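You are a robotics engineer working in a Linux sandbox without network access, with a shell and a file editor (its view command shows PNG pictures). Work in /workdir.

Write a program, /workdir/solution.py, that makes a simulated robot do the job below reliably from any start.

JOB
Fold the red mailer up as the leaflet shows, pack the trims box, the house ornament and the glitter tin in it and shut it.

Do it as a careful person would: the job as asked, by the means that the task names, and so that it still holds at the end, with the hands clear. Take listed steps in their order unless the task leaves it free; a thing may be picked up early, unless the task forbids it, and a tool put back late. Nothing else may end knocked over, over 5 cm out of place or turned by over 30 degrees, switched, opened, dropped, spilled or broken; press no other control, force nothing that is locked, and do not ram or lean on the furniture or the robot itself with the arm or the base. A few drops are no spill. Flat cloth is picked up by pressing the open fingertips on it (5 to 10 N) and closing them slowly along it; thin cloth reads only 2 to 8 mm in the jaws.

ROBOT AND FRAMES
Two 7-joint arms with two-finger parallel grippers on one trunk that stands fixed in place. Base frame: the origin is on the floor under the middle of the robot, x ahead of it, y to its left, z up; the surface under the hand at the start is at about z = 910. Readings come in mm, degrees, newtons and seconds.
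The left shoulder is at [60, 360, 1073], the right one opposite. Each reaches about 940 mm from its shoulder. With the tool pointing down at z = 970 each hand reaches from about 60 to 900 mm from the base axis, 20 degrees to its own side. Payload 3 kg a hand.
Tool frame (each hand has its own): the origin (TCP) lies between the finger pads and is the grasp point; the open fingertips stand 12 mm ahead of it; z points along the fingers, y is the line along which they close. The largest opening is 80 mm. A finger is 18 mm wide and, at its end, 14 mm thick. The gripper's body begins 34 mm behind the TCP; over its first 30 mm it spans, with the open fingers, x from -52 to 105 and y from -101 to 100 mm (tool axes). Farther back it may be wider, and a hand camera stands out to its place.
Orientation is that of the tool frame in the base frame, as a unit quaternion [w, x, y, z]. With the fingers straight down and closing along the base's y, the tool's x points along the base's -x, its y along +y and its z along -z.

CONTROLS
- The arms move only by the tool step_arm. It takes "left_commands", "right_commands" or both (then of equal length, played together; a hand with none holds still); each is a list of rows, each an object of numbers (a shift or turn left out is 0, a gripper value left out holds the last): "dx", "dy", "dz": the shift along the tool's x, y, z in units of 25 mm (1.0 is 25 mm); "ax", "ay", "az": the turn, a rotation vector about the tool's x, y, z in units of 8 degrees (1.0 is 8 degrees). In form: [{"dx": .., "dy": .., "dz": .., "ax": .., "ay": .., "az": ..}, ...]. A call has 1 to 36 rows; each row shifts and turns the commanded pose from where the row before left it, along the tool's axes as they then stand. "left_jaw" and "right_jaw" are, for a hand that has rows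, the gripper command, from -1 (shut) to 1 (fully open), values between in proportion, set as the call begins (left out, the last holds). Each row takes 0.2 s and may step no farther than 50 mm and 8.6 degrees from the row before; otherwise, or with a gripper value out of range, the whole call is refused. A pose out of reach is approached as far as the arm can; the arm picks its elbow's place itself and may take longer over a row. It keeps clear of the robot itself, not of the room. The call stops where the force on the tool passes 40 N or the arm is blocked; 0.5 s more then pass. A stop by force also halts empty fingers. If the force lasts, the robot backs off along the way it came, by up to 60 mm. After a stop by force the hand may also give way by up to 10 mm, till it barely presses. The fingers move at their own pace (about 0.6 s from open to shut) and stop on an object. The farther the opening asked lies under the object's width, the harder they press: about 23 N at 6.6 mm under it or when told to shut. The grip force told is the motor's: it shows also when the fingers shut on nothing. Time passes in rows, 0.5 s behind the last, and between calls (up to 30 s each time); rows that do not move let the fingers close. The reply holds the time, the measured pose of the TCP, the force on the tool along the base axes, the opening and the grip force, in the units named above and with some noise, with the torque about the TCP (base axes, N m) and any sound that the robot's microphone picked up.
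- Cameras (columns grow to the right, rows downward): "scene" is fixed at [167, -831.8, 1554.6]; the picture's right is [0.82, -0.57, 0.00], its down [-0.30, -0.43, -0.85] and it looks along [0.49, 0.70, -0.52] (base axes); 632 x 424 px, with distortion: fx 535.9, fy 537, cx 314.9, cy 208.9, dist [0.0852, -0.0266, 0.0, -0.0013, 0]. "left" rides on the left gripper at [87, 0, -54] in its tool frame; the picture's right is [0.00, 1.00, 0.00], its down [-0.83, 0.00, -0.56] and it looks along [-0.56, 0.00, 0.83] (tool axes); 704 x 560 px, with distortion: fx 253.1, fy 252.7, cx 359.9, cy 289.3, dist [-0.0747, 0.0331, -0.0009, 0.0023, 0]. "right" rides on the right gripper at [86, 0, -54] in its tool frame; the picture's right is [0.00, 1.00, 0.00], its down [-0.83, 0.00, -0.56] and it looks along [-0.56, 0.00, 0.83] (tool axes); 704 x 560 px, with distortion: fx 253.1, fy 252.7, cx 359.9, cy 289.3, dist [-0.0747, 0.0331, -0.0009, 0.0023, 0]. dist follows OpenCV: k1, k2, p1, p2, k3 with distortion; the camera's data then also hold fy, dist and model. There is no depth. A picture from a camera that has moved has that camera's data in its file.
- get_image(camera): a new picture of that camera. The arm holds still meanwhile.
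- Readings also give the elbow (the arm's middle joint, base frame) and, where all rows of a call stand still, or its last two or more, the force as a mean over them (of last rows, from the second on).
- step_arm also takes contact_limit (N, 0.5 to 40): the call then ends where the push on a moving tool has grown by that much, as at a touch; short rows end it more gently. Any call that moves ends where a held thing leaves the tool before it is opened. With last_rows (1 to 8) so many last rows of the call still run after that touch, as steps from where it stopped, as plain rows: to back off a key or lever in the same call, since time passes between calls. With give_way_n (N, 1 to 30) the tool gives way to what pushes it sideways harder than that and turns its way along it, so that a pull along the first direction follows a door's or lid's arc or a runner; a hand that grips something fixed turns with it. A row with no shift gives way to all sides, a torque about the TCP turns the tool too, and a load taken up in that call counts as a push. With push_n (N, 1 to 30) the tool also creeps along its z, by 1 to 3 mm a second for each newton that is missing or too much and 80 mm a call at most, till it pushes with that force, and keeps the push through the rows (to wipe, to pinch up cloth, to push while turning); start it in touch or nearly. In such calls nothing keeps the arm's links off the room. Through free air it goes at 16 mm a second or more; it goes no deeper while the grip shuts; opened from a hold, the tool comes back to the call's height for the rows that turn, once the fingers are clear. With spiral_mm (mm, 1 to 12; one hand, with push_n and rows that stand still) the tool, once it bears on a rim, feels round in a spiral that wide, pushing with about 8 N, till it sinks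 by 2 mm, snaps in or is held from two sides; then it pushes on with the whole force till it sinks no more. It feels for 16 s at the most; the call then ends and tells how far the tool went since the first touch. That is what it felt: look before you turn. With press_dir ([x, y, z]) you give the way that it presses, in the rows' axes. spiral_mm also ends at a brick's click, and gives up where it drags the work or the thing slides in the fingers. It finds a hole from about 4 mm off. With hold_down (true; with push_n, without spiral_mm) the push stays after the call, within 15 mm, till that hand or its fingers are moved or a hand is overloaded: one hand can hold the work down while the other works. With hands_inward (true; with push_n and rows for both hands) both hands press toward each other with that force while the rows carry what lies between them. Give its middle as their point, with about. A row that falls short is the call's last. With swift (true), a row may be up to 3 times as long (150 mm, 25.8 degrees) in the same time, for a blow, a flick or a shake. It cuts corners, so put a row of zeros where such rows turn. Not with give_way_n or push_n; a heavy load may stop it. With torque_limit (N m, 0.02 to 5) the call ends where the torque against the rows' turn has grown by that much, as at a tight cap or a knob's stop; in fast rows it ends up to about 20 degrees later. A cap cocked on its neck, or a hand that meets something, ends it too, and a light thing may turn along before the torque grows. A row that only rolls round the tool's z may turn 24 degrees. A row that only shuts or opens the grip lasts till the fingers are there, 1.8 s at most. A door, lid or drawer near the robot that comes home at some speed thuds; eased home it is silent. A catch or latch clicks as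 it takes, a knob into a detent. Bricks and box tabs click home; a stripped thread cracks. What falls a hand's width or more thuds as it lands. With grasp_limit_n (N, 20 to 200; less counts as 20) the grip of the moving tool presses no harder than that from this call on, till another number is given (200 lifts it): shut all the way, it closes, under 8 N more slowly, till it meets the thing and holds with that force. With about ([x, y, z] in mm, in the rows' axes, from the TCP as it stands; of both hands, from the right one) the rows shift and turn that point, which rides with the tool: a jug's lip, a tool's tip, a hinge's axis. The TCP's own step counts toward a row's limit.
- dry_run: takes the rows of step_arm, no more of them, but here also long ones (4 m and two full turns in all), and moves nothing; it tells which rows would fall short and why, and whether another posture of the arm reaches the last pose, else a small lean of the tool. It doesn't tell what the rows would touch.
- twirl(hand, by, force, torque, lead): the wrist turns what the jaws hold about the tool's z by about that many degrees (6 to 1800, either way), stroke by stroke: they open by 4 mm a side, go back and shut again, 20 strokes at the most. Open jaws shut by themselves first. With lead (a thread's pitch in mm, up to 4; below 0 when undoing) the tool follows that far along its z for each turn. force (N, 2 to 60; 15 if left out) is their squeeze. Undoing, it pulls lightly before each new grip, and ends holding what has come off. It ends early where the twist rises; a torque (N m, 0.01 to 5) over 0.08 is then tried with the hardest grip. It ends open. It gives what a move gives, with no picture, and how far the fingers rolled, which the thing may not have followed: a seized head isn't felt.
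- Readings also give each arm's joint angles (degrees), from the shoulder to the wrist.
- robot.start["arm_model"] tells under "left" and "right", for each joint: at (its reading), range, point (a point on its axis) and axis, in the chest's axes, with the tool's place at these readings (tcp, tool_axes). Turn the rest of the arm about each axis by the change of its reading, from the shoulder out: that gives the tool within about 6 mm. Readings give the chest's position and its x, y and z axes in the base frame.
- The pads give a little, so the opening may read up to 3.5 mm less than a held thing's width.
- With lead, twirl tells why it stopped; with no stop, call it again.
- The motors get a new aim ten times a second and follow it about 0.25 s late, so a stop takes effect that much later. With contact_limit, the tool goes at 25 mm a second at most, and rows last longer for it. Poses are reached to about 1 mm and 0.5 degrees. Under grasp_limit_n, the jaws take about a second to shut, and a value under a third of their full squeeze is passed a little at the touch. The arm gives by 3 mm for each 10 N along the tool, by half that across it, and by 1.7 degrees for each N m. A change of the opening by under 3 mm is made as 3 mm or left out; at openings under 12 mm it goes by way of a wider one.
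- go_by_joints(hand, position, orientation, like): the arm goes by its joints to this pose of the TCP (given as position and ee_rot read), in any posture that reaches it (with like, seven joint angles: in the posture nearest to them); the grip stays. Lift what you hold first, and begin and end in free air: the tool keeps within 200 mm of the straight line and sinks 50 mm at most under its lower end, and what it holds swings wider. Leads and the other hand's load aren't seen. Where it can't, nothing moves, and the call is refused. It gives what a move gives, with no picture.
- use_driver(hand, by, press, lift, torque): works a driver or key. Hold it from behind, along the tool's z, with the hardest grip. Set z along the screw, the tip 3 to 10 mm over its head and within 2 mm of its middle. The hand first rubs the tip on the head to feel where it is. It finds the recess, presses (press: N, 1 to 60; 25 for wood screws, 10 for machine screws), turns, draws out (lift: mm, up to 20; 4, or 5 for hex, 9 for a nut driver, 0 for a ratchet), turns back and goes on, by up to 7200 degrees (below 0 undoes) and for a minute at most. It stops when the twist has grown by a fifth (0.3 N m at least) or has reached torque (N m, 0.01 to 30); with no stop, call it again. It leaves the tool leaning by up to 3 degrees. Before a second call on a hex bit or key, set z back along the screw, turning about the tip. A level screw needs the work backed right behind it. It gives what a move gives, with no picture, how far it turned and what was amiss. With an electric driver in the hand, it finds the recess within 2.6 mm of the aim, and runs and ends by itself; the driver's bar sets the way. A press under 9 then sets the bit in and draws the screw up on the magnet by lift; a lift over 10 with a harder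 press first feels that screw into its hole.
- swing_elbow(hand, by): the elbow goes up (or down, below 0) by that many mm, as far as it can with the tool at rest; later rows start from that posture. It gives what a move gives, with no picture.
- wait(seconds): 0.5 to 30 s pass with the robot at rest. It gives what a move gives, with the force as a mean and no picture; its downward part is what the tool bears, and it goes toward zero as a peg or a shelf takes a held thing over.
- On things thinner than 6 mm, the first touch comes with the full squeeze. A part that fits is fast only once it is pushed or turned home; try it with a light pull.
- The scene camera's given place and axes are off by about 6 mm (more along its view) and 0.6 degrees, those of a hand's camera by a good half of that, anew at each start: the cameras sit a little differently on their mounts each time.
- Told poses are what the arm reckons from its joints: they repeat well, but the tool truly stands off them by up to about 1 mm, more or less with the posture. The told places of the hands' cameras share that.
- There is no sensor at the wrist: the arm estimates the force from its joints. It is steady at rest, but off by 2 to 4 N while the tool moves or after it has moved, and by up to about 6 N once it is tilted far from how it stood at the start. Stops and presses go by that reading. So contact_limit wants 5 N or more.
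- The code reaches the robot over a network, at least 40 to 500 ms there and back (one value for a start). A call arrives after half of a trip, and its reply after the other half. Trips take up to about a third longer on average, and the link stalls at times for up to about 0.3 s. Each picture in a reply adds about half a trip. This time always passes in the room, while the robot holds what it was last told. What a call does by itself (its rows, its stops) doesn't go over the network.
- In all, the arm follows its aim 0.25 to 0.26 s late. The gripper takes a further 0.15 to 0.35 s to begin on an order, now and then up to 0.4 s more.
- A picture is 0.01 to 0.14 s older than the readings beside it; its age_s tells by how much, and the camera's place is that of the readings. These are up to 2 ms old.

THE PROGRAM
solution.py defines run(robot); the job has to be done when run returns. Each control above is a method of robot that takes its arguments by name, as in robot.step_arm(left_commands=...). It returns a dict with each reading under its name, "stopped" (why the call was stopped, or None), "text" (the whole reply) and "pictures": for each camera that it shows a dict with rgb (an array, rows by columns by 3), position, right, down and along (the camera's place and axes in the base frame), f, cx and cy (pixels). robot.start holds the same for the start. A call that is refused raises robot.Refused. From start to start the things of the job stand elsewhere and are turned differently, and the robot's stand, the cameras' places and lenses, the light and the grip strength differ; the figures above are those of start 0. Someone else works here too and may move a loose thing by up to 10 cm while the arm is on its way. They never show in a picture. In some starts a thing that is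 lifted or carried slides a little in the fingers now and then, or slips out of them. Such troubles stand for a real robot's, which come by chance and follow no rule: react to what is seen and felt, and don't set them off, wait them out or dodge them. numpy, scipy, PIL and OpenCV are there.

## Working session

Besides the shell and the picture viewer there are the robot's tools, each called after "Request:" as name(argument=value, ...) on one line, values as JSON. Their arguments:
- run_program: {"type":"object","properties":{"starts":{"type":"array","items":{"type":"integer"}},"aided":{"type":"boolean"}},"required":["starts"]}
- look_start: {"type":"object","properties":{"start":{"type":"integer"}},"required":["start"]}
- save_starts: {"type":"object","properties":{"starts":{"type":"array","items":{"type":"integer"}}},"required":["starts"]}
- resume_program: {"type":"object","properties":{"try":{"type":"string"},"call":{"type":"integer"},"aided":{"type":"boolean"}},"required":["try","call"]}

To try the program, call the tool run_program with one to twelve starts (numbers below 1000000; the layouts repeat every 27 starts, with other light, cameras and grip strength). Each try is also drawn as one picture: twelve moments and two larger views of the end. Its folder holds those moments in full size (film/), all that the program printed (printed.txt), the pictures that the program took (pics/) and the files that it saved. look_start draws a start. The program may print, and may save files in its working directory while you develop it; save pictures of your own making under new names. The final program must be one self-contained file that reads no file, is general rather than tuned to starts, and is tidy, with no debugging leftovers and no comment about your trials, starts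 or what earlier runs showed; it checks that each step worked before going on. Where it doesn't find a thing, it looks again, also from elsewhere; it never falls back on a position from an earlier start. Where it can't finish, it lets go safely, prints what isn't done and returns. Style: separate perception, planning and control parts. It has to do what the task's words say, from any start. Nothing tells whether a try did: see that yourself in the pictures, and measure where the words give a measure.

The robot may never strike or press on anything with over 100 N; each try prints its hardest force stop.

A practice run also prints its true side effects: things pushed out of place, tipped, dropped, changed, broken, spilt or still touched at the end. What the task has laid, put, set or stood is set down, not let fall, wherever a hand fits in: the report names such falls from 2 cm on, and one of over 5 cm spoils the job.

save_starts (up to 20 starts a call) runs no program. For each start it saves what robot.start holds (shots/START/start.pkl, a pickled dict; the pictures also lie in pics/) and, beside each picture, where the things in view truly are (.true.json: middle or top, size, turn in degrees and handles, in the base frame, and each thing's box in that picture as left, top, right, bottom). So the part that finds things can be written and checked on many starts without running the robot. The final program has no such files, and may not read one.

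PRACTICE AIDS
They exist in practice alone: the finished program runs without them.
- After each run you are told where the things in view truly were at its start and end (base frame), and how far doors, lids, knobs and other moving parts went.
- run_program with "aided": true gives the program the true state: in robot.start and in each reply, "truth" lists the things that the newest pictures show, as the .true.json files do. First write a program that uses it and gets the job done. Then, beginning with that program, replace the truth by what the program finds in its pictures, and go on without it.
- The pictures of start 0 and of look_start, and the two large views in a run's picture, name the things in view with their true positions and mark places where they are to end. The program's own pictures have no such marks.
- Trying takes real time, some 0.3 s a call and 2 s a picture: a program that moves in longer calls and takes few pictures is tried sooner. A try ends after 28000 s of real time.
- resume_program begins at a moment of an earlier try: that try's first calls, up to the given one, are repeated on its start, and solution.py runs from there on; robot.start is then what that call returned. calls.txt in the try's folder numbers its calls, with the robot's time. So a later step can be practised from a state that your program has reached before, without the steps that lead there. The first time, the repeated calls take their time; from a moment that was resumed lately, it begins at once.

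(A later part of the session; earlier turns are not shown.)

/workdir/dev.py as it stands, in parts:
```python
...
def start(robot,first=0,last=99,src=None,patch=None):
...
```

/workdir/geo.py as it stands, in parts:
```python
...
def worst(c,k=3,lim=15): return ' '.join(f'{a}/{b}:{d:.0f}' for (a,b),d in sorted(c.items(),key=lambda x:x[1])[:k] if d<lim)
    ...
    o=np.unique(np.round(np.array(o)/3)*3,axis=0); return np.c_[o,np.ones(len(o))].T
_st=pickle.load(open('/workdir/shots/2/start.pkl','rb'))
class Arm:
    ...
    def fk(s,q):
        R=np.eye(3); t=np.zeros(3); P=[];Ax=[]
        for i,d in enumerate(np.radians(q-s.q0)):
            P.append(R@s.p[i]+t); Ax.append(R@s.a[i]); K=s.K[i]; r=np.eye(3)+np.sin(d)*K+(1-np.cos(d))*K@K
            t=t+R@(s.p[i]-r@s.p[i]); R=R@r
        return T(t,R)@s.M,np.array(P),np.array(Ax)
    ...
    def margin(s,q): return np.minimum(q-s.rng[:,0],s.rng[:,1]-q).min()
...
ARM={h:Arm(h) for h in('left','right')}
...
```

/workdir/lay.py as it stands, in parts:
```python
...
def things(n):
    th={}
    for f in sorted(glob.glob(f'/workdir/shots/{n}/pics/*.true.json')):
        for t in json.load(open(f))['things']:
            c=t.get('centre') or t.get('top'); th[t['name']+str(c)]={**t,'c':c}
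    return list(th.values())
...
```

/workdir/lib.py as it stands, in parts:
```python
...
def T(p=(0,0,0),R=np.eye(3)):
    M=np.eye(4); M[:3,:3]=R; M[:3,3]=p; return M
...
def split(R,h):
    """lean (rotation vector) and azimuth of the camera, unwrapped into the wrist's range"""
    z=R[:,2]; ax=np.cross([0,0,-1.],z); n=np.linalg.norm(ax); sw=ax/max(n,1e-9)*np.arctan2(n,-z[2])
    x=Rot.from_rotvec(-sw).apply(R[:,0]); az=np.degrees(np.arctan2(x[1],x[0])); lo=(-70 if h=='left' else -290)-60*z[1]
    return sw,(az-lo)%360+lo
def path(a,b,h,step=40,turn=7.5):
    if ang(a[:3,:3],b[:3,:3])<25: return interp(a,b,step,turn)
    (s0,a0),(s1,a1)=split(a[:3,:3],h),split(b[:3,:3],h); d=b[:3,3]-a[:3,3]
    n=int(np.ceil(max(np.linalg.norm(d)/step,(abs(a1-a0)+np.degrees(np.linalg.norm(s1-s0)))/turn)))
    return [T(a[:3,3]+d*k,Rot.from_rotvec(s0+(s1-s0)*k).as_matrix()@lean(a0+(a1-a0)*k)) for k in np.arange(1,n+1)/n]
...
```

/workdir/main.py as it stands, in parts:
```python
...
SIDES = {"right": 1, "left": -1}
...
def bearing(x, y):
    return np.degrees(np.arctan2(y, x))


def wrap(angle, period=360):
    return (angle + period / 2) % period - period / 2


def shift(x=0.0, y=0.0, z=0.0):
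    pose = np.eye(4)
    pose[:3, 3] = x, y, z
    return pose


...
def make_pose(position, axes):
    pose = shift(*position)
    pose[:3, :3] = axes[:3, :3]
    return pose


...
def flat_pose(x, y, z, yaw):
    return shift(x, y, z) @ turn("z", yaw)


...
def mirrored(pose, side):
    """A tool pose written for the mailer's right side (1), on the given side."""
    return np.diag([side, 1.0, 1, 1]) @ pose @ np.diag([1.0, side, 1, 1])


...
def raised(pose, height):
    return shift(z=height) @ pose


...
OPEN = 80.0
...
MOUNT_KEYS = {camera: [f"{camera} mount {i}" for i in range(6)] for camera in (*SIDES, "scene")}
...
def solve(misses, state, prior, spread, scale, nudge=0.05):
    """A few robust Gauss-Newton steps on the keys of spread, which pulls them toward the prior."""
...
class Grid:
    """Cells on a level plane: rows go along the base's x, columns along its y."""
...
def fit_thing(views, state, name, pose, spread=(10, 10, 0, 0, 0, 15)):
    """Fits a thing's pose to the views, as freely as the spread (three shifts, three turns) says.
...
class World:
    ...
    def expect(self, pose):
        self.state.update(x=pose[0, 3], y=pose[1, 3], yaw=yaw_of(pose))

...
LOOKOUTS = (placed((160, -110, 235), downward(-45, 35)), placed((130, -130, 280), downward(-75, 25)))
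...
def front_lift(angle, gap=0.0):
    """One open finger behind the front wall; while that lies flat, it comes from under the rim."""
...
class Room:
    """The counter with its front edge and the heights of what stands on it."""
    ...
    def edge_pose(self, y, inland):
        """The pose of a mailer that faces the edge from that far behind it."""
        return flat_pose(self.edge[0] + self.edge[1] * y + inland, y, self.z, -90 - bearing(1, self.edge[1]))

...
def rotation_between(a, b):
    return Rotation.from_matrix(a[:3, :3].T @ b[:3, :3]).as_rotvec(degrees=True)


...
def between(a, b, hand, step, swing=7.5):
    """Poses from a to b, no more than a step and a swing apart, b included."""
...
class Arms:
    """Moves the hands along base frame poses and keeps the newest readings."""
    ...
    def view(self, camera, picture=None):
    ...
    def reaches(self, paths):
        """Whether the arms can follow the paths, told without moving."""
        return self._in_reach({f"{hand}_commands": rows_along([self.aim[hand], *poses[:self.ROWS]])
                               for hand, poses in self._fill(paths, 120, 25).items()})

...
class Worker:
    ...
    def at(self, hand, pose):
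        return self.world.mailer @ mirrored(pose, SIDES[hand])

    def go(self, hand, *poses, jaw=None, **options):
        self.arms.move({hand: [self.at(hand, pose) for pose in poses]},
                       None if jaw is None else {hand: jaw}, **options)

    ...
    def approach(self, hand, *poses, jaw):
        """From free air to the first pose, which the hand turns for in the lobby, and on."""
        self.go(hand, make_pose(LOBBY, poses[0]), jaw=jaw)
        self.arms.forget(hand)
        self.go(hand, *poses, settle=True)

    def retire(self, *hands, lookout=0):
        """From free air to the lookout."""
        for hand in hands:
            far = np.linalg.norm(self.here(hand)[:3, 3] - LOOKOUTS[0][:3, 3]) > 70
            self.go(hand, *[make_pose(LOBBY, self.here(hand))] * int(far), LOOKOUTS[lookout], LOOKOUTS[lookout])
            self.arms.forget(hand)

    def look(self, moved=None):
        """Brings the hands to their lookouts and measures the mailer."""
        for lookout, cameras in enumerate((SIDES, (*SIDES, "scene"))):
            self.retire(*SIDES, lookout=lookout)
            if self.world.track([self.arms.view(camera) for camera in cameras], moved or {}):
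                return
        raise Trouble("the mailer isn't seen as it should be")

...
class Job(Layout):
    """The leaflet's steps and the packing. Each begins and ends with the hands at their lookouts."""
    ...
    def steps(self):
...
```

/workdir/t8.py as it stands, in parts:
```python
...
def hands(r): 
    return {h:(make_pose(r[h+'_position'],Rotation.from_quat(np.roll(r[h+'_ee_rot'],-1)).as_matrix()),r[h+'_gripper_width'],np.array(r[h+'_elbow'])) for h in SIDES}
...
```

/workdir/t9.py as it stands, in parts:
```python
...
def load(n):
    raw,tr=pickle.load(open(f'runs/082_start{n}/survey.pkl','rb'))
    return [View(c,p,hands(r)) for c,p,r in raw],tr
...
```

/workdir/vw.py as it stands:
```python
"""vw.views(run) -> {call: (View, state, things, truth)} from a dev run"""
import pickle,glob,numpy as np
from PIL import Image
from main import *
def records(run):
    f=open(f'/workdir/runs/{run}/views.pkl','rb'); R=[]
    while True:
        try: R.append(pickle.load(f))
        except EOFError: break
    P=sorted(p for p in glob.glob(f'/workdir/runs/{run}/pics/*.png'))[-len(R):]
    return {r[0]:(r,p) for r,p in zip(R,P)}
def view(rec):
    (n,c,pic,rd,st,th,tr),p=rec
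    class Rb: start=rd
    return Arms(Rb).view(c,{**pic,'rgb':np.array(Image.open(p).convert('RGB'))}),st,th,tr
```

```bash
cd /workdir && cat mock2.py; cat t9.py; grep "^  .#[0-9]* " runs/089_start2/log.txt | tail -5 | cut -c1-60; python3 - <<'E'
import vw
from main import *
R=vw.records('089_start7')
for n in (19,28):
    v,st,th,tr=vw.view(R[n]); print(fit_thing([v],st,'trims box',th['trims box'])[1], np.round([st[k] for k in MOUNT_KEYS['right']],2))
E
```

```text
"""python3 mock2.py starts... [upto=N]: kinematic run of main.Job on saved surveys"""
import sys,os,glob,pickle,time,traceback
import main; from main import *
from t8 import hands
from geo import ARM,hull,handhand,_samp
from functools import lru_cache
np.set_printoptions(precision=0,suppress=True,linewidth=200)
SP=[_samp(p[-1],6.) for p in PANELS.values()]
@lru_cache(None)
def HH(w): return [hull(p)[1] for p in hand_parts(w)]
def gap(P,w,state):
    Q=inverse(P)@np.hstack([F@S for F,S in zip(panel_poses(state),SP)]); return min((E@Q).max(0).min() for E in HH(round(w)))-1.5
def where():
    f=[x for x in traceback.extract_stack() if x.filename.endswith('main.py') and x.name not in('move','go','go_both','<listcomp>','set_jaws','_in_reach','reaches')]
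    return '>'.join(x.name for x in f[-3:])+':%d'%f[-1].lineno, [x.name for x in f]
class Mock:
    class Refused(Exception): pass
    def __init__(s,st):
        s.start=st; s.st=dict(st); s.q={h:np.array(st[h+'_joint angles'],float) for h in ARM}; s.P={h:v[0] for h,v in hands(st).items()}; s.n=0; s.t=0; s.env=[]; s.said=set()
    def play(s,k,h):
        P,q=s.P[h],s.q[h]; o=[]
        for r in k.get(h+'_commands',[]):
            P=P@make_pose(np.array([r['dx'],r['dy'],r['dz']])*25,Rotation.from_rotvec(np.array([r['ax'],r['ay'],r['az']])*8,True).as_matrix())
            q,ok=ARM[h].ik(P,q,it=12 if abs(r['dx'])+abs(r['dy'])+abs(r['dz'])<2 else 25); o.append((P,q,ok))
        return o
    def dry_run(s,**k):
        ok='reaches' not in where()[1] or all(x[2] for h in ARM for x in s.play(k,h)); return {'text':'every row is in reach' if ok else 'no'}
    def say(s,*a):
        w=where()[0]
        if (w,a[0]) not in s.said: s.said.add((w,a[0])); print('   ',w,*a)
    def step_arm(s,**k):
        s.n+=1; st=s.st=dict(s.st); st.update(text='heard: click',stopped=None); names=where()[1]; tr={}; J=s.job
        for h in ARM:
            o=s.play(k,h); tr[h]=[x[0] for x in o] or [s.P[h]]*36
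            if h+'_jaw' in k: w=(k[h+'_jaw']+1)*40; st[h+'_gripper_width']=50 if w==0 and 'pick_up' in names else max(2.8,w)
            if not o: continue
            n=len(o); m=min(ARM[h].margin(x[1]) for x in o); s.P[h],s.q[h],_=o[-1]; w=st[h+'_gripper_width']
            if not all(x[2] for x in o) or m<3: x=min(o,key=lambda x:(x[2],ARM[h].margin(x[1]))); s.say('BAD' if not x[2] else 'tight',h,x[1],x[0][:3,3])
            x=Rotation.from_matrix(s.P[h][:3,:3]).as_quat(); st[h+'_position']=s.P[h][:3,3]; st[h+'_ee_rot']=[x[3],*x[:3]]; st[h+'_force']=[0,0,28]
            if {'approach','retire','pick_up','carry','travel','pack'}&set(names) and 'slide' not in names:
                g=[gap(x[0],w,J.world.state) for x in o]
                if min(g)<8 and np.argmin(g) not in(0,n-1) or min(g)<0: s.say('near',h,round(min(g)),'row',np.argmin(g),'of',n)
            if J.room and 'survey' not in names:
                c=J.room.clearance([x[0] for x in o],hand_points(w)).min()
                if c<12: s.say('room',h,round(c))
            if not{'survey','lay_out','pack'}&set(names): s.env+=[apply(inverse(J.world.mailer)@x[0],hand_points(w)) for x in o[::2]]
        s.t+=n*.2+.7
        for a,b in list(zip(tr['left'],tr['right']))[:n][::-2]:
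            if np.linalg.norm(a[:3,3]-b[:3,3])<330 and (d:=handhand(a,80,b,80))<15: s.say('hands',round(d))
        return st
def job_for(n):
    f=sorted(glob.glob(f'runs/*_start{n}/survey.pkl'))[-1]; raw,tr=pickle.load(open(f,'rb')); V=[View(c,p,hands(r)) for c,p,r in raw]
    r=Mock({**raw[0][2],'pictures':{c:p for c,p,_ in raw[:3]}}); J=r.job=Job(r); J.arms.view=lambda c,p=None:V.pop(0) if V else None
    J.survey(); W=J.world; W.share=1; W.track=lambda v,m:W.state.update(m) or True; W.track_thing=lambda v,n:True; J.feel_load=lambda h,n,g:g
    return J,r
if __name__=='__main__':
    upto=int(os.environ.get('UPTO',99)); pose=lambda P:np.r_[P[:2,3],yaw_of(P)]
    for n in sys.argv[1:]:
        t0=time.time(); J,r=job_for(n); print('start',n,'blank',pose(J.world.mailer),'work',pose(J.work_pose))
        for f in('park','slide'):
            def w(*a,f=f,g=getattr(J,f)):
                b=pose(J.world.things[a[0]]) if f=='park' else ''; g(*a); print('  ',f,*((a[0],b,pose(J.world.things[a[0]])) if f=='park' else (pose(J.world.mailer),)))
            setattr(J,f,w)
        for name,step in J.steps()[1:upto]:
            try: step()
            except Trouble as e: print('  TROUBLE',name,e); break
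        print('  calls',r.n,'sim',round(r.t),'real',round(time.time()-t0),flush=True)
    if r.env:
        E=np.vstack(r.env); pickle.dump(E,open('/tmp/env.pkl','wb'))
from t8 import *
import glob
np.set_printoptions(precision=1,suppress=True,linewidth=200)
def load(n):
    raw,tr=pickle.load(open(f'runs/082_start{n}/survey.pkl','rb'))
    return [View(c,p,hands(r)) for c,p,r in raw],tr
NS=[0,1,3,6,8,11,15,17,19,22,24,26]
def first(V):
    s={k:0. for k in CREASES+sum(MOUNT_KEYS.values(),[])}; s['z']=910.
    s,q=search_blank(V,s)
    sp={'x':20,'y':20,'yaw':5}
    for c,K in MOUNT_KEYS.items(): sp.update(dict(zip(K,np.array([3.5,3.5,5,.35,.35,.35])*(1.7 if c=='scene' else 1))))
    return fit_mailer(V,s,sp)
if __name__=='__main__':
  acc={}; ALL=[]
  for n in NS:
    V,tr=load(n); t0=time.time(); f,sh=first(V); m=[t for t in tr if t['name']=='red mailer'][0]
    print(n,'%.2f'%sh,np.round([f['x']-m['centre'][0],f['y']-m['centre'][1],wrap(f['yaw']-m['yaw'])],1),np.round([f[k] for k in MOUNT_KEYS['left']+MOUNT_KEYS['right']],1),'%.1f'%(time.time()-t0))
    if n==17:
        from mont import mont; mont([draw(v,f) for v in V[3:9]],'view/a.png',3,.9)
    poses=panel_poses(f)
    for v in V:
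        if v.camera=='scene': continue
        panel,local,px,out=RIMS.contour(v,f)
        if not len(px): continue
        off=find_edges(v.red_level,v.red,px,out,3); e=px+np.nan_to_num(off)[:,None]*out
        eye=v.pose(f)[:3,3]; r=v.rays(e,f); P=eye+r*((913-eye[2])/r[:,2])[:,None]; L=apply(inverse(poses[0]),P)
        ALL.append(L[np.isfinite(off)&(np.linalg.norm(P-eye,axis=1)<330)])
        for p,l,q,o in zip(panel,local,L,off):
            if not np.isfinite(o): continue
            i=np.argmin(np.abs(RIMS.points-l[:2]).sum(1)+9*(RIMS.panel!=p)); nr=RIMS.normals[i]; d=np.linalg.norm(apply(poses[0],l)-eye)
            toward=(apply(inverse(poses[0]),eye)[:2]-l[:2])@nr>0
            if d<330: acc.setdefault((list(PANELS)[p],tuple(nr.round(2)),toward),[]).append((q-l)[:2]@nr)
  for k in sorted({k[:2] for k in acc}):
    if 'left' in k[0]: continue
    o=[]
    for kk in (k,(k[0].replace('right','left'),(-k[1][0],k[1][1]))):
      for t in (True,False):
        a=acc.get((*kk,t),[]); o.append('%5.1f(%4d)'%(np.median(a) if a else np.nan,len(a)))
    print(k[0].ljust(16),np.array(k[1]),*o)
  im=np.zeros((1260,780,3),np.uint8); pr=lambda P:np.int32(np.c_[np.abs(np.array(P)[:,0])*3,(292-np.array(P)[:,1])*3])
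  for p in PANELS.values(): cv2.polylines(im,[pr(p[-1])],True,(0,0,255))
  for x,y in pr(np.vstack(ALL)):
    if 0<=y<1260 and x<780: im[y,x,:2]=np.minimum(im[y,x,:2].astype(int)+90,255)
  cv2.imwrite('view/b.png',im)
  .#41 t=73 raise_front_wall>approach:1351 r p[434  72 930] 
  .#44 t=76 hold_down>press:1259 l p[572 207 930] F[-2  3  0
  .#45 t=78 hold_down>press:1262 l p[572 207 927] F[-9  4 24
  .#46 t=80 hold_down>press:1264 l p[572 207 927] F[-1  2 25
  .#47 t=81 raise_front_wall:1614 r p[462  72 930] F[-1  3  
0.6916542480066769 [ 1.020e+00 -1.020e+00  1.007e+01 -1.800e-01  1.000e-02 -8.000e-02]
0.727540185502226 [ 1.020e+00 -1.020e+00  1.007e+01 -1.800e-01  1.000e-02 -8.000e-02]
```

```bash
cd /workdir && grep -n "class Arm" -A45 geo.py; grep -n "def handhand" -A12 geo.py; grep -n "^ARM" -B2 -A3 geo.py
```

```text
80:class Arm:
81-    def __init__(s,h,st=_st):
82-        m=st['arm_model'][h]; s.h=h; s.q0=np.array(m['at']); s.rng=np.array(m['range']); c=np.array(st['chest position'])
83-        s.p=np.array(m['point'])+c; s.a=np.array(m['axis']); s.a/=np.linalg.norm(s.a,axis=1)[:,None]
84-        U,_,V=np.linalg.svd(np.array(m['tool_axes']).T); s.M=T(np.array(m['tcp'])+c,U@V)
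85-        s.K=[np.array([[0,-a[2],a[1]],[a[2],0,-a[0]],[-a[1],a[0],0]]) for a in s.a]
86-    def fk(s,q):
87-        R=np.eye(3); t=np.zeros(3); P=[];Ax=[]
88-        for i,d in enumerate(np.radians(q-s.q0)):
89-            P.append(R@s.p[i]+t); Ax.append(R@s.a[i]); K=s.K[i]; r=np.eye(3)+np.sin(d)*K+(1-np.cos(d))*K@K
90-            t=t+R@(s.p[i]-r@s.p[i]); R=R@r
91-        return T(t,R)@s.M,np.array(P),np.array(Ax)
92-    def ik(s,M,q=None,pref=None,it=60):
93-        q=(s.q0 if q is None else q).copy(); mid=s.rng.mean(1) 
94-        for k in range(it):
95-            C,P,Ax=s.fk(q); e=np.r_[(M[:3,3]-C[:3,3])/300,Rot.from_matrix(M[:3,:3]@C[:3,:3].T).as_rotvec()]
96-            n=np.linalg.norm(e)
97-            if n<1e-3 and k>it//3: break
98-            J=np.r_[np.cross(Ax,C[:3,3]-P).T/300,Ax.T]; Ji=J.T@np.linalg.inv(J@J.T+1e-3*np.eye(6))
99-            g=np.radians((np.clip(q,s.rng[:,0]+25,s.rng[:,1]-25)-q))*.5; g[2]+=-np.radians(q[2])*.05
100-            dq=Ji@(e*min(1,.4/n))+(np.eye(7)-Ji@J)@g*(k<it*.7)
101-            q=np.clip(q+np.degrees(dq),s.rng[:,0],s.rng[:,1])
102-        return q,n<5e-3
103-    def margin(s,q): return np.minimum(q-s.rng[:,0],s.rng[:,1]-q).min()
104-    def solve(s,M,q=None):
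105-        best=None
106-        for q7 in ([None] if q is not None else [-150,-45,60]):
107-            q0=q if q is not None else np.r_[s.q0[:6],q7]
108-            x,ok=s.ik(M,q0)
109-            if ok and(best is None or s.margin(x)>s.margin(best)): best=x
110-        return best
111-ARM={h:Arm(h) for h in('left','right')}
112-def lean(psi,a=0,b=0):
113-    """hand pointing down, camera towards azimuth psi, then the hand's top leans a deg towards the camera side and b deg towards tool +y"""
114-    c,s=np.cos(np.radians(psi)),np.sin(np.radians(psi))
115-    return np.array([[c,s,0],[s,-c,0],[0,0,-1]])@Ry(-a)@Rx(b)
116-def at(p,R,pt=(0,0,12)): return T(np.array(p,float)-R@np.array(pt,float),R)
117-def draw(ang,hands,views=((0,90),(-90,0),(0,0),(-50,30)),out='view/a.png',s=1.0):
118-    F=frames(ang); ims=[]
119-    for az,el in views:
120-        V=Rx(-(90-el))@Rz(-az); im=np.full((420,520,3),255,np.uint8)
121-        pr=lambda P:((np.array(P)-[0,30,70])@V.T)[:,:2]*[s,-s]+[260,210]
122-        for n,v in PAN.items():
123-            P=np.array([F[n]@[u,w,1.5,1] for u,w in v[3]])[:,:3]; cv2.polylines(im,[pr(P).astype(int)],True,(0,0,200),1)
124-        for M,w in hands:
125-            for h,(P,E) in hand(w).items(): cv2.polylines(im,[cv2.convexHull(pr(P@M[:3,:3].T+M[:3,3]).astype(np.int32))],True,(90,60,0),1)
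65:def handhand(Ma,wa,Mb,wb):
66-    best=1e9
67-    for X,wx,Y,wy in((Ma,wa,Mb,wb),(Mb,wb,Ma,wa)):
68-        Q=inv(Y)@X@cloud(wx)
69-        for h,(P,E) in hand(wy).items(): best=min(best,(E@Q).max(0).min())
70-    return best
71-@lru_cache(None)
72-def cloud(w):
73-    o=[]
74-    for h,(P,E) in hand(w).items():
75-        for i in range(len(P)):
76-            for j in range(i):
77-                for t in np.linspace(0,1,5): o.append(P[i]*t+P[j]*(1-t))
109-            if ok and(best is None or s.margin(x)>s.margin(best)): best=x
110-        return best
111:ARM={h:Arm(h) for h in('left','right')}
112-def lean(psi,a=0,b=0):
113-    """hand pointing down, camera towards azimuth psi, then the hand's top leans a deg towards the camera side and b deg towards tool +y"""
114-    c,s=np.cos(np.radians(psi)),np.sin(np.radians(psi))
```

```bash
cd /workdir && cat > kin.py <<'E'
from main import *
from geo import ARM
np.set_printoptions(precision=0,suppress=True,linewidth=220)
def swivel(A,q):
    C,P,Ax=A.fk(q); S,W=P[0],P[5]; n=(W-S)/np.linalg.norm(W-S); up=np.array([0,0,1.])-n[2]*n; up/=np.linalg.norm(up)
    out=np.cross(n,up)*(1 if A.h=='right' else -1); e=np.cross(Ax[3],n); e*=np.sign(e@(P[3]-S)); return bearing(e@up,e@out)
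def ik(A,M,q,psi,it=40):
    q=q.copy()
    for k in range(it):
        C,P,Ax=A.fk(q); s=swivel(A,q)
        e=np.r_[(M[:3,3]-C[:3,3])/300,Rotation.from_matrix(M[:3,:3]@C[:3,:3].T).as_rotvec(),np.radians(wrap(psi-s))]; n=np.linalg.norm(e)
        if n<2e-3: return q,True
        J=np.r_[np.cross(Ax,C[:3,3]-P).T/300,Ax.T,[[wrap(swivel(A,q+.1*np.eye(7)[i])-s)/.1 if i<4 else 0 for i in range(7)]]]
        q=q+np.degrees(J.T@np.linalg.solve(J@J.T+3e-4*np.eye(7),e*min(1,.3/n)))
    return q,False
def follow(h,poses,psi):
    A=ARM[h]; q=np.array([0,10,10,110,0,60,-45.]); q,_=ik(A,A.fk(q)[0],q,psi); C=A.fk(q)[0]; worst=(999,None)
    for P in between(C,poses[0],h,60,15): q,ok=ik(A,P,q,psi)
    for P in poses:
        q,ok=ik(A,P,q,psi); m=A.margin(q) if ok else -99
        if m<worst[0]: worst=(m,q)
    return worst
def jn(A,q): return int(np.argmin(np.minimum(q-A.rng[:,0],A.rng[:,1]-q)))+1
if __name__=='__main__':
  for x,y in ((500,65),(500,200),(550,150),(600,65),(650,200)):
    M=flat_pose(x,y,910,-90); s=shift(y=-30)@front_lift(0,5)
    P=[M@p for p in [raised(s,100),raised(s,50),s]+[front_lift(a) for a in range(0,160,10)]]
    print(x,y,*['%d:%d(j%d)'%(psi,*(lambda m,q:(m,jn(ARM['right'],q)))(*follow('right',P,psi))) for psi in (-60,-30,0,20,40,60,80,100)])
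E
python3 kin.py
```

```text
500 65 -60:3(j1) -30:-6(j1) 0:-14(j6) 20:21(j4) 40:20(j4) 60:18(j4) 80:16(j4) 100:-1(j2)
500 200 -60:14(j1) -30:18(j1) 0:33(j6) 20:40(j4) 40:38(j4) 60:36(j2) 80:18(j2) 100:-1(j2)
550 150 -60:20(j1) -30:22(j1) 0:28(j6) 20:38(j4) 40:37(j4) 60:35(j4) 80:18(j2) 100:-1(j2)
600 65 -60:25(j1) -30:23(j1) 0:2(j6) 20:28(j5) 40:33(j4) 60:31(j4) 80:18(j2) 100:-1(j2)
650 200 -60:32(j2) -30:39(j6) 0:31(j6) 20:45(j6) 40:43(j2) 60:31(j2) 80:17(j2) 100:-1(j2)
```

```bash
cd /workdir && cat > kin2.py <<'E'
"""joint margins of each step at constant swivel"""
import sys,pickle,traceback
from kin import *
from t8 import hands
st0=pickle.load(open('shots/2/start.pkl','rb'))
class Rec:
    class Refused(Exception): pass
    def __init__(s): s.start=s.st=dict(st0); s.P={h:v[0] for h,v in hands(st0).items()}; s.log={h:[] for h in SIDES}
    def dry_run(s,**k): return {'text':'every row is in reach'}
    def go_by_joints(s,hand,position,orientation,like=None):
        s.P[hand]=make_pose(position,Rotation.from_quat(np.roll(orientation,-1)).as_matrix()); s.st={**s.st,hand+'_position':position,hand+'_ee_rot':orientation}; return s.st
    def step_arm(s,**k):
        st=s.st=dict(s.st); st.update(text='heard: click',stopped=None)
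        f=[x for x in traceback.extract_stack() if x.filename.endswith('main.py') and x.name not in('move','go','go_both','<listcomp>','set_jaws')]
        for h in SIDES:
            for r in k.get(h+'_commands',[]):
                s.P[h]=s.P[h]@make_pose(np.array([r['dx'],r['dy'],r['dz']])*25,Rotation.from_rotvec(np.array([r['ax'],r['ay'],r['az']])*8,True).as_matrix()); s.log[h].append((s.P[h],f[-1].name[:9]+':%d'%f[-1].lineno))
            if h+'_jaw' in k: st[h+'_gripper_width']=max(2.8,(k[h+'_jaw']+1)*40)
            st[h+'_position']=s.P[h][:3,3]; st[h+'_ee_rot']=np.roll(Rotation.from_matrix(s.P[h][:3,:3]).as_quat(),1); st[h+'_force']=[0,0,28]
        return st
def paths(edge,y):
    r=Rec(); J=Job(r); g=Grid((300,1200),(-700,700),8.); J.room=Room(g,np.zeros(g.x.shape),910,(edge,0)); J.work_pose=J.room.edge_pose(y,93); W=J.world; W.expect(J.work_pose)
    J.arms.view=lambda *a:None; W.share=1; W.track=lambda v,m:W.state.update(m) or True; J.look(); out=[]
    for i,(name,step) in enumerate(J.steps()):
        if i<2 or 'pack' in name: continue
        r.log={h:[] for h in SIDES}; step(); out.append((i,r.log))
    return out
def thin(L):
    o=[L[0]]
    for p in L:
        if np.linalg.norm(p[0][:3,3]-o[-1][0][:3,3])>45 or np.linalg.norm(rotation_between(p[0],o[-1][0]))>13: o.append(p)
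    return o
def margin(h,L,psi):
    A=ARM[h]; q=np.array([0,10,10,110,0,60,-45.]); q,_=ik(A,A.fk(q)[0],q,psi); worst=(999,0,'')
    for P in between(A.fk(q)[0],L[0][0],h,60,15): q,ok=ik(A,P,q,psi)
    for P,w in L:
        q,ok=ik(A,P,q,psi,15); worst=min(worst,(A.margin(q) if ok else -99,jn(A,q),w))
    return worst
if __name__=='__main__':
    for a in sys.argv[1:]:
        edge,y=map(int,a.split(',')); print('edge',edge,'y',y)
        for i,log in paths(edge,y):
            o=[]
            for h in SIDES:
                L=thin(log[h]); R=[margin(h,L,psi) for psi in (0,20,40,60)]; b=max(R)
                o.append(h[0]+' '+' '.join('%3d/%d'%r[:2] for r in R)+' '+(b[2] if b[0]<12 else '').ljust(15))
            print('%2d'%i,*o,flush=True)
E
python3 -c "
from kin import *
for h,q in (('right',[16,10,12,100,16,58,-60]),('right',[30,-26,13,160,43,0,-98]),('right',[-82,-23,133,146,2,-26,-41]),('left',[-16,-21,11,135,2,81,-6]),('left',[-5,17,21,118,-2,60,18])): print(h,round(swivel(ARM[h],np.array(q,float))),ARM[h].fk(np.array(q,float))[1][3])
"
(python3 kin2.py 407,65 407,200 > /tmp/a.txt &  python3 kin2.py 557,65 557,200 > /tmp/b.txt; wait); cat /tmp/a.txt /tmp/b.txt
```

```text
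right 2 [ 184. -306. 1370.]
right -6 [  -7. -377. 1392.]
right -17 [  95. -178. 1342.]
left -5 [  28.  334. 1397.]
left 6 [ 228.  345. 1352.]
edge 407 y 65
 2 r -34/7   2/4   6/4   8/4 approach:1349   l  11/4   0/3  11/4  13/4                
 3 r  16/4   6/3  19/4  21/4                 l  11/4  -3/1   0/7 -15/7 approach:1349  
 4 r  17/4   7/3  19/4  21/4                 l  12/4   1/3  -7/7 -16/7                
 5 r  10/7  -8/7 -20/7 -29/7 fold_fron:1699  l  11/4   1/3  11/4  14/4                
 6 r  17/4   7/3  14/4  14/4                 l   5/4   1/3   8/4  10/4 retire:1357    
 7 r  18/4   8/3  21/4  23/4                 l -99/5   1/3   3/4   6/4 approach:1349  
11 r  17/4   8/3  21/4  23/4                 l   9/4   1/3   9/4  11/4 retire:1357    
12 r  12/4   7/3  14/4  16/4                 l  11/4   1/3  11/4  14/4                
13 r  18/4   7/3  21/4  19/5                 l  11/4   0/1  10/4  10/4 retire:1357    
edge 407 y 200
 2 r  15/4  18/3  22/4  22/4                 l  14/4 -11/1   4/1  13/4                
 3 r  30/4  22/3  35/4  34/2                 l  14/4 -17/1   1/7 -13/7                
 4 r  28/4  21/3  29/4  31/4                 l  15/4 -11/1   6/1   2/7                
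 5 r   0/7 -16/7 -28/7 -35/7 fold_fron:1699  l  14/4 -12/1   6/1  14/4                
 6 r  25/4  20/3  20/4  23/4                 l   6/4 -14/1   1/1  10/4 retire:1357    
 7 r  32/4  25/3  37/4  38/2                 l   5/4 -16/1  -2/1   7/4 approach:1349  
11 r  32/4  25/3  37/4  38/4                 l  14/4 -16/1   2/1  13/4                
12 r  23/4  19/3  21/7  24/7                 l  14/4  -8/1   7/1  13/4                
13 r  32/4  24/3  36/5  19/5                 l  14/4 -16/1   4/1  14/4                
edge 557 y 65
 2 r -219/5  24/4  29/4  31/4                 l  33/4  20/3  33/4  35/4                
 3 r  32/4  25/3  35/4  35/2                 l   7/7   2/7  -5/7 -18/7 lift_by_w:1659 
 4 r  32/4  24/3  34/4  37/4                 l  27/4  12/7   0/7  -8/7                
 5 r  17/7   0/7 -11/7 -18/7                 l  27/4  14/3  27/4  29/4                
 6 r  32/4  24/3  31/4  32/4                 l  20/4  14/3  25/4  26/4                
 7 r  33/4  25/3  35/4  38/4                 l  17/4  14/3  20/4  23/4                
11 r  32/4  25/3  35/4  37/4                 l  25/4  14/3  25/4  28/4                
12 r  27/4  24/3  30/4  32/4                 l  27/4  14/3  27/4  29/4                
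13 r  32/4  24/3  25/5  11/5                 l  27/4  14/3  25/4  27/4                
edge 557 y 200
 2 r  29/6  39/4  41/4  34/2                 l  34/4  15/1  33/4  35/4                
 3 r -99/2 -99/4 -99/2 -99/2 raise_bac:1636  l   7/7   3/7  -4/7 -16/7 lift_by_w:1659 
 4 r  44/4  43/4  45/4  38/2                 l  29/4   8/1  13/7   5/7                
 5 r   7/7  -6/7 -16/7 -23/7 fold_fron:1699  l  29/4   8/1  27/4  29/4                
 6 r  42/4  39/4  37/4  36/2                 l  21/4   5/1  24/4  26/4                
 7 r  46/4  47/4  48/2  34/2                 l  21/4   4/1  20/4  23/4                
11 r  45/4  46/4  49/4  38/2                 l  29/4   7/1  27/4  29/4                
12 r  37/4  38/4  36/7  37/7                 l  29/4   8/1  27/4  29/4                
13 r -378/5 -356/3 -99/3 -99/3 shut_lid:1852   l  29/4   8/1  27/4  29/4                
```

```bash
cd /workdir && python3 - <<'E'
from lay import things
import collections
C=collections.defaultdict(list)
for n in range(27):
    t=min((t for t in things(n) if t['name']=='snowy tree'),key=lambda t:t['c'][0]); C[(int(t['c'][0]-108),int(t['c'][1]))].append(n)
for k in sorted(C): print(k,C[k])
E
grep "== 2" runs/089_start4/log.txt; cat > solution.py <<'E'
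import sys; sys.path.insert(0,'/workdir')
import dev,pickle
from kin import *
def run(robot):
    job=Job(robot); d=pickle.load(open('/workdir/runs/089_start4/job2.pkl','rb')); d.pop('n'); job.__dict__.update(d)
    a=job.arms=Arms(robot)
    def say(t,h='right'):
        q=np.array(a.reading[h+'_joint angles']); print(t,round(a.reading['t']),q,round(swivel(ARM[h],q)),np.array(a.reading[h+'_elbow']),a.reading['stopped'])
    job.retire('right','left'); say('lookout'); say('lookout','left')
    for h in SIDES:
        a.reading=robot.swing_elbow(hand=h,by=-50); say('swung',h)
    print(a.reading['text'][-200:])
    job.go('right',LOOKOUTS[1],LOOKOUTS[0],LOOKOUTS[1],LOOKOUTS[0]); say('moved')
    start = shift(y=-30) @ front_lift(0, 5)
    job.approach("right", raised(start, 100), start, jaw=OPEN); say('start')
    print(a.reaches({'right':[job.at('right',front_lift(x)) for x in range(0,160,6)]}))
    job.go('right',raised(start,100)); job.retire('right'); say('lookout')
    a.reading=robot.swing_elbow(hand='right',by=200); say('up')
    a.reading=robot.swing_elbow(hand='right',by=-100); say('down')
E
```

```text
(407, -407) [16]
(407, -357) [17, 26]
(407, -307) [0]
(457, -407) [22]
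(457, -357) [3, 7, 14]
(457, -307) [5, 6, 19, 20]
(457, -257) [2, 9, 11, 12, 18, 23, 25]
(507, -407) [1]
(507, -307) [4, 8, 13, 21]
(507, -257) [10, 24]
(557, -307) [15]
== 2 raise the front wall call 33 t=47
```

Request:
resume_program(try="089_start4", call=33)

```text
start 4: the program ran to its end; ended at 79 s after 19 calls; force stops 0; side effects: none; picture: runs/090_start4/film.png
truly, at the start (base frame, mm): red mailer middle [636.0, 121.0, 911.0], turned -96.0 degrees; trims box middle [799.0, -124.0, 919.0], turned -98.0 degrees; red mailer inside top [640.0, 120.0, 913.0], turned -96.0 degrees; house ornament middle [598.0, -211.0, 919.0], turned -33.0 degrees; glitter tin middle [725.0, -208.0, 919.0], turned -158.0 degrees; window wall middle [492.0, -340.0, 949.0], turned -135.0 degrees; red door gable middle [552.0, -400.0, 975.0], turned -135.0 degrees; window wall middle [522.0, -370.0, 949.0], turned -135.0 degrees; red mailer left front ear middle [562.0, 248.0, 911.0], turned to -0.0 degrees (shut 90.0, open 0.0); blue window gable middle [581.0, -429.0, 975.0], turned -135.0 degrees; red mailer left outer wall middle [650.0, 252.0, 911.0], turned to -0.0 degrees (shut 90.0, open 0.0); red mailer left wall top middle [654.0, 290.0, 911.0], turned to 0.0 degrees (shut 90.0, open 0.0); snowy tree middle [615.0, -307.0, 957.0], turned -90.0 degrees; red mailer left inner wall middle [658.0, 326.0, 911.0], turned to 0.0 degrees (shut 90.0, open 0.0); red mailer front wall middle [548.0, 130.0, 911.0], turned to 0.0 degrees (shut 90.0, open 0.0); wall holder middle [537.0, -385.0, 919.0], turned -135.0 degrees
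truly, at the end (base frame, mm): red mailer middle [599.0, 144.0, 911.0], turned -90.0 degrees; trims box middle [799.0, -124.0, 919.0], turned -98.0 degrees; red mailer inside top [603.0, 145.0, 913.0], turned -90.0 degrees; house ornament middle [598.0, -211.0, 919.0], turned -33.0 degrees; glitter tin middle [725.0, -208.0, 919.0], turned -158.0 degrees; red mailer right front ear middle [513.0, 25.0, 912.0], turned to 0.0 degrees (shut 90.0, open 0.0); red mailer left front ear middle [512.0, 263.0, 912.0], turned to 0.0 degrees (shut 90.0, open 0.0); red mailer left wall top middle [598.0, 314.0, 912.0], turned to 0.0 degrees (shut 90.0, open 0.0); red mailer right wall top middle [599.0, -25.0, 912.0], turned to 0.2 degrees (shut 90.0, open 0.0); red mailer left outer wall middle [598.0, 277.0, 912.0], turned to 0.0 degrees (shut 90.0, open 0.0); red mailer right outer wall middle [599.0, 12.0, 912.0], turned to 0.0 degrees (shut 90.0, open 0.0); red mailer left inner wall middle [598.0, 351.0, 912.0], turned to 0.0 degrees (shut 90.0, open 0.0); red mailer right inner wall middle [600.0, -62.0, 912.0], turned to -0.0 degrees (shut 90.0, open 0.0); red mailer front wall middle [511.0, 144.0, 912.0], turned to 0.0 degrees (shut 90.0, open 0.0); red mailer right back ear middle [686.0, 26.0, 912.0], turned to 0.2 degrees (shut 90.0, open 0.0); red mailer left back ear middle [685.0, 264.0, 912.0], turned to 0.0 degrees (shut 90.0, open 0.0)
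truly, parts that move: red mailer left front ear turns from 90 (shut) to 0 (open) degrees: -0 at the start, -0 to -0 on the way, 0 at the end; red mailer left outer wall turns from 90 (shut) to 0 (open) degrees: -0 at the start, -0 to -0 on the way, 0 at the end; red mailer left wall top turns from 90 (shut) to 0 (open) degrees: 0 at the start, 0 to 0 on the way, 0 at the end; red mailer left inner wall turns from 90 (shut) to 0 (open) degrees: 0 at the start, 0 to 0 on the way, 0 at the end; red mailer front wall turns from 90 (shut) to 0 (open) degrees: 0 at the start, 0 to 0 on the way, 0 at the end; red mailer right wall top turns from 90 (shut) to 0 (open) degrees: 0 at the start, 0 to 0.2 on the way, 0.2 at the end; red mailer right outer wall turns from 90 (shut) to 0 (open) degrees: -0 at the start, -0 to -0 on the way, 0 at the end; red mailer right inner wall turns from 90 (shut) to 0 (open) degrees: 0 at the start, 0 to 0 on the way, -0 at the end
lookout 54 [  4. -19.  34. 137.  32.  27. -30.] -12 [  18. -316. 1394.] None
lookout 54 [-12. -36.  11. 150.  44.  48. -71.] -9 [ -56.  319. 1375.] None
swung 56 [-32. -39.  63. 133.  64.  44. -50.] -40 [ -44. -207. 1342.] None
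swung 58 [-52. -49.  40. 146.  66.  71. -85.] -40 [ -21.  171. 1327.] None
s: [-32.3, -38.9, 63.0, 133.1, 63.8, 44.4, -49.7]
right_elbow: [-44.0, -207.1, 1342.9]
chest position: [0.1, -0.1, 1072.9]
chest axes: [[1.0, 0.0, -0.0001], [0.0, 1.0, 0.0001], [0.0001, -0.0001, 1.0]]
moved 64 [-32. -38.  63. 133.  63.  44. -50.] -39 [ -43. -210. 1344.] None
start 70 [ -63.  -42.  115.  125.  127.   14. -150.] -38 [  17. -114. 1283.] None
True
lookout 75 [-31. -37.  62. 133.  61.  43. -48.] -37 [ -39. -214. 1348.] None
up 77 [  1. -19.  36. 136.  32.  28. -29.] -13 [  16. -312. 1393.] None
down 79 [-41. -51.  66. 132.  74.  56. -53.] -54 [ -59. -155. 1297.] None
```

```bash
cd /workdir && python3 - <<'E'
from kin import *
for h in SIDES:
  for x,y in ((500,60),(550,130),(600,195),(640,140)):
    P=flat_pose(x,y,910,-90)@mirrored(LOOKOUTS[0],SIDES[h]); print(h,x,y,*[follow(h,[P],psi)[1] for psi in (-5,40)])
E
(python3 kin2.py 507,195 407,140 > /tmp/a.txt &  python3 kin2.py 557,145 457,190 > /tmp/b.txt; wait); cat /tmp/a.txt /tmp/b.txt | cut -c1-110
```

```text
right 500 60 [ 212.   42. -174.  158.   16.   30.  -19.] [-102.   53.  141.  155.  -47.   40.   26.]
right 550 130 [ 211.   25. -170.  146.   15.   25.  -15.] [-81.  43. 126. 142. -56.  39.  34.]
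right 600 195 [ 199.   11. -157.  132.   14.   24.  -12.] [-59.  38. 109. 128. -59.  40.  36.]
right 640 140 [ 193.   12. -158.  132.   22.   25.  -26.] [-67.  38. 109. 129. -54.  37.  26.]
left 500 60 [ 194.   56. -176.  164.   28.   43.  -43.] [-131.   63.  149.  164.  -24.   42.   -6.]
left 550 130 [ -2. -46.   5. 157.  37.  48. -63.] [-138.   56.  144.  159.  -16.   41.  -24.]
left 600 195 [ 165.   35. -173.  148.   42.   52.  -76.] [-138.   49.  136.  150.  -12.   42.  -37.]
left 640 140 [ -8. -28.   9. 143.  41.  45. -69.] [-122.   44.  129.  145.  -21.   37.  -25.]
edge 507 y 195
 2 r  26/4  31/4  34/4  34/4                 l  27/4   5/1  25/4  27/4                
 3 r  37/4  35/3  36/4  31/2                 l  12/7  -4/1  -1/7 -14/7                
 4 r  36/4  32/3  36/4  39/4                 l  22/4   0/1  11/7   2/7                
 5 r   4/7 -11/7 -22/7 -28/7 fold_fron:1699  l  21/4   0/1  19/1  21/4                
 6 r  34/4  31/4  28/4  30/4                 l  13/4  -4/1  15/1  18/4                
 7 r  38/4  36/3  43/4  36/2                 l  13/4  -5/1  11/1  15/4                
11 r  37/4  36/3  42/4  39/2                 l  21/4  -4/1  16/1  21/4                
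12 r  29/4  29/3  28/7  30/7                 l  21/4   0/1  19/1  21/4                
13 r  27/4  26/4  23/4  16/5                 l  21/4  -2/1  18/1  21/4                
edge 407 y 140
 2 r -53/7  11/3  14/4  15/4                 l  12/4  -1/3  11/4  12/4                
 3 r  23/4  13/3  27/4  29/4                 l  12/4 -12/1   1/7 -14/7                
 4 r  23/4  14/3  24/4  26/4                 l  13/4  -4/1   2/7  -6/7                
 5 r   3/7 -13/7 -25/7 -33/7 fold_fron:1699  l  12/4  -4/1  11/4  12/4                
 6 r  21/4  13/3  16/4  18/4                 l   4/4  -4/1   7/4   9/4 retire:1357    
 7 r  25/4  15/3  29/4  31/4                 l   2/4  -6/1   2/4   5/4 approach:1349  
11 r  24/4  15/3  29/4  31/4                 l  12/4  -7/1   8/1  12/4                
12 r  17/4  12/3  20/4  22/4                 l  12/4   0/3  11/4  12/4                
13 r  25/4  15/3  29/4  19/5                 l  12/4  -9/1  10/1  12/4                
edge 557 y 145
 2 r -99/6  32/4  36/4  35/2                 l  33/4  18/3  32/4  34/4                
 3 r  28/4  28/4  26/4  24/4                 l   7/7   3/7  -4/7 -17/7 lift_by_w:1659 
 4 r  39/4  37/3  40/4  39/2                 l  28/4  13/3   7/7   0/7                
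 5 r  11/7  -4/7 -15/7 -22/7 fold_fron:1699  l  27/4  12/3  26/4  28/4                
 6 r  38/4  35/4  34/4  35/4                 l  19/4  11/1  23/4  25/4                
 7 r  40/4  38/3  43/4  36/2                 l  18/4  10/1  19/4  22/4                
11 r  39/4  38/3  43/4  39/2                 l  27/4  11/1  26/4  28/4                
12 r  32/4  33/4  36/4  37/7                 l  27/4  12/3  26/4  28/4                
13 r  26/4  24/4 -99/1 -168/5                 l  27/4  12/3  26/4  28/4                
edge 457 y 190
 2 r  19/4  25/4  27/4  27/4                 l  20/4  -1/1  16/1  20/4                
 3 r  34/4  29/3  39/4  33/2                 l  14/7  -9/1   0/7 -14/7                
 4 r  32/4  26/3  33/4  35/4                 l  19/4  -4/1  10/7   1/7                
 5 r   2/7 -12/7 -24/7 -31/7 fold_fron:1699  l  18/4  -4/1  15/1  18/4                
 6 r  30/4  25/3  24/4  26/4                 l  10/4  -7/1  10/1  15/4                
 7 r  35/4  29/3  39/4  37/2                 l  10/4  -8/1   6/1  11/4 approach:1349  
11 r  34/4  29/3  39/4  40/2                 l  18/4  -8/1  10/1  18/4                
12 r  26/4  24/3  25/7  28/7                 l  18/4  -2/1  15/1  18/4                
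13 r  34/4  28/3  34/5  17/5                 l  18/4  -7/1  13/1  18/4                
```

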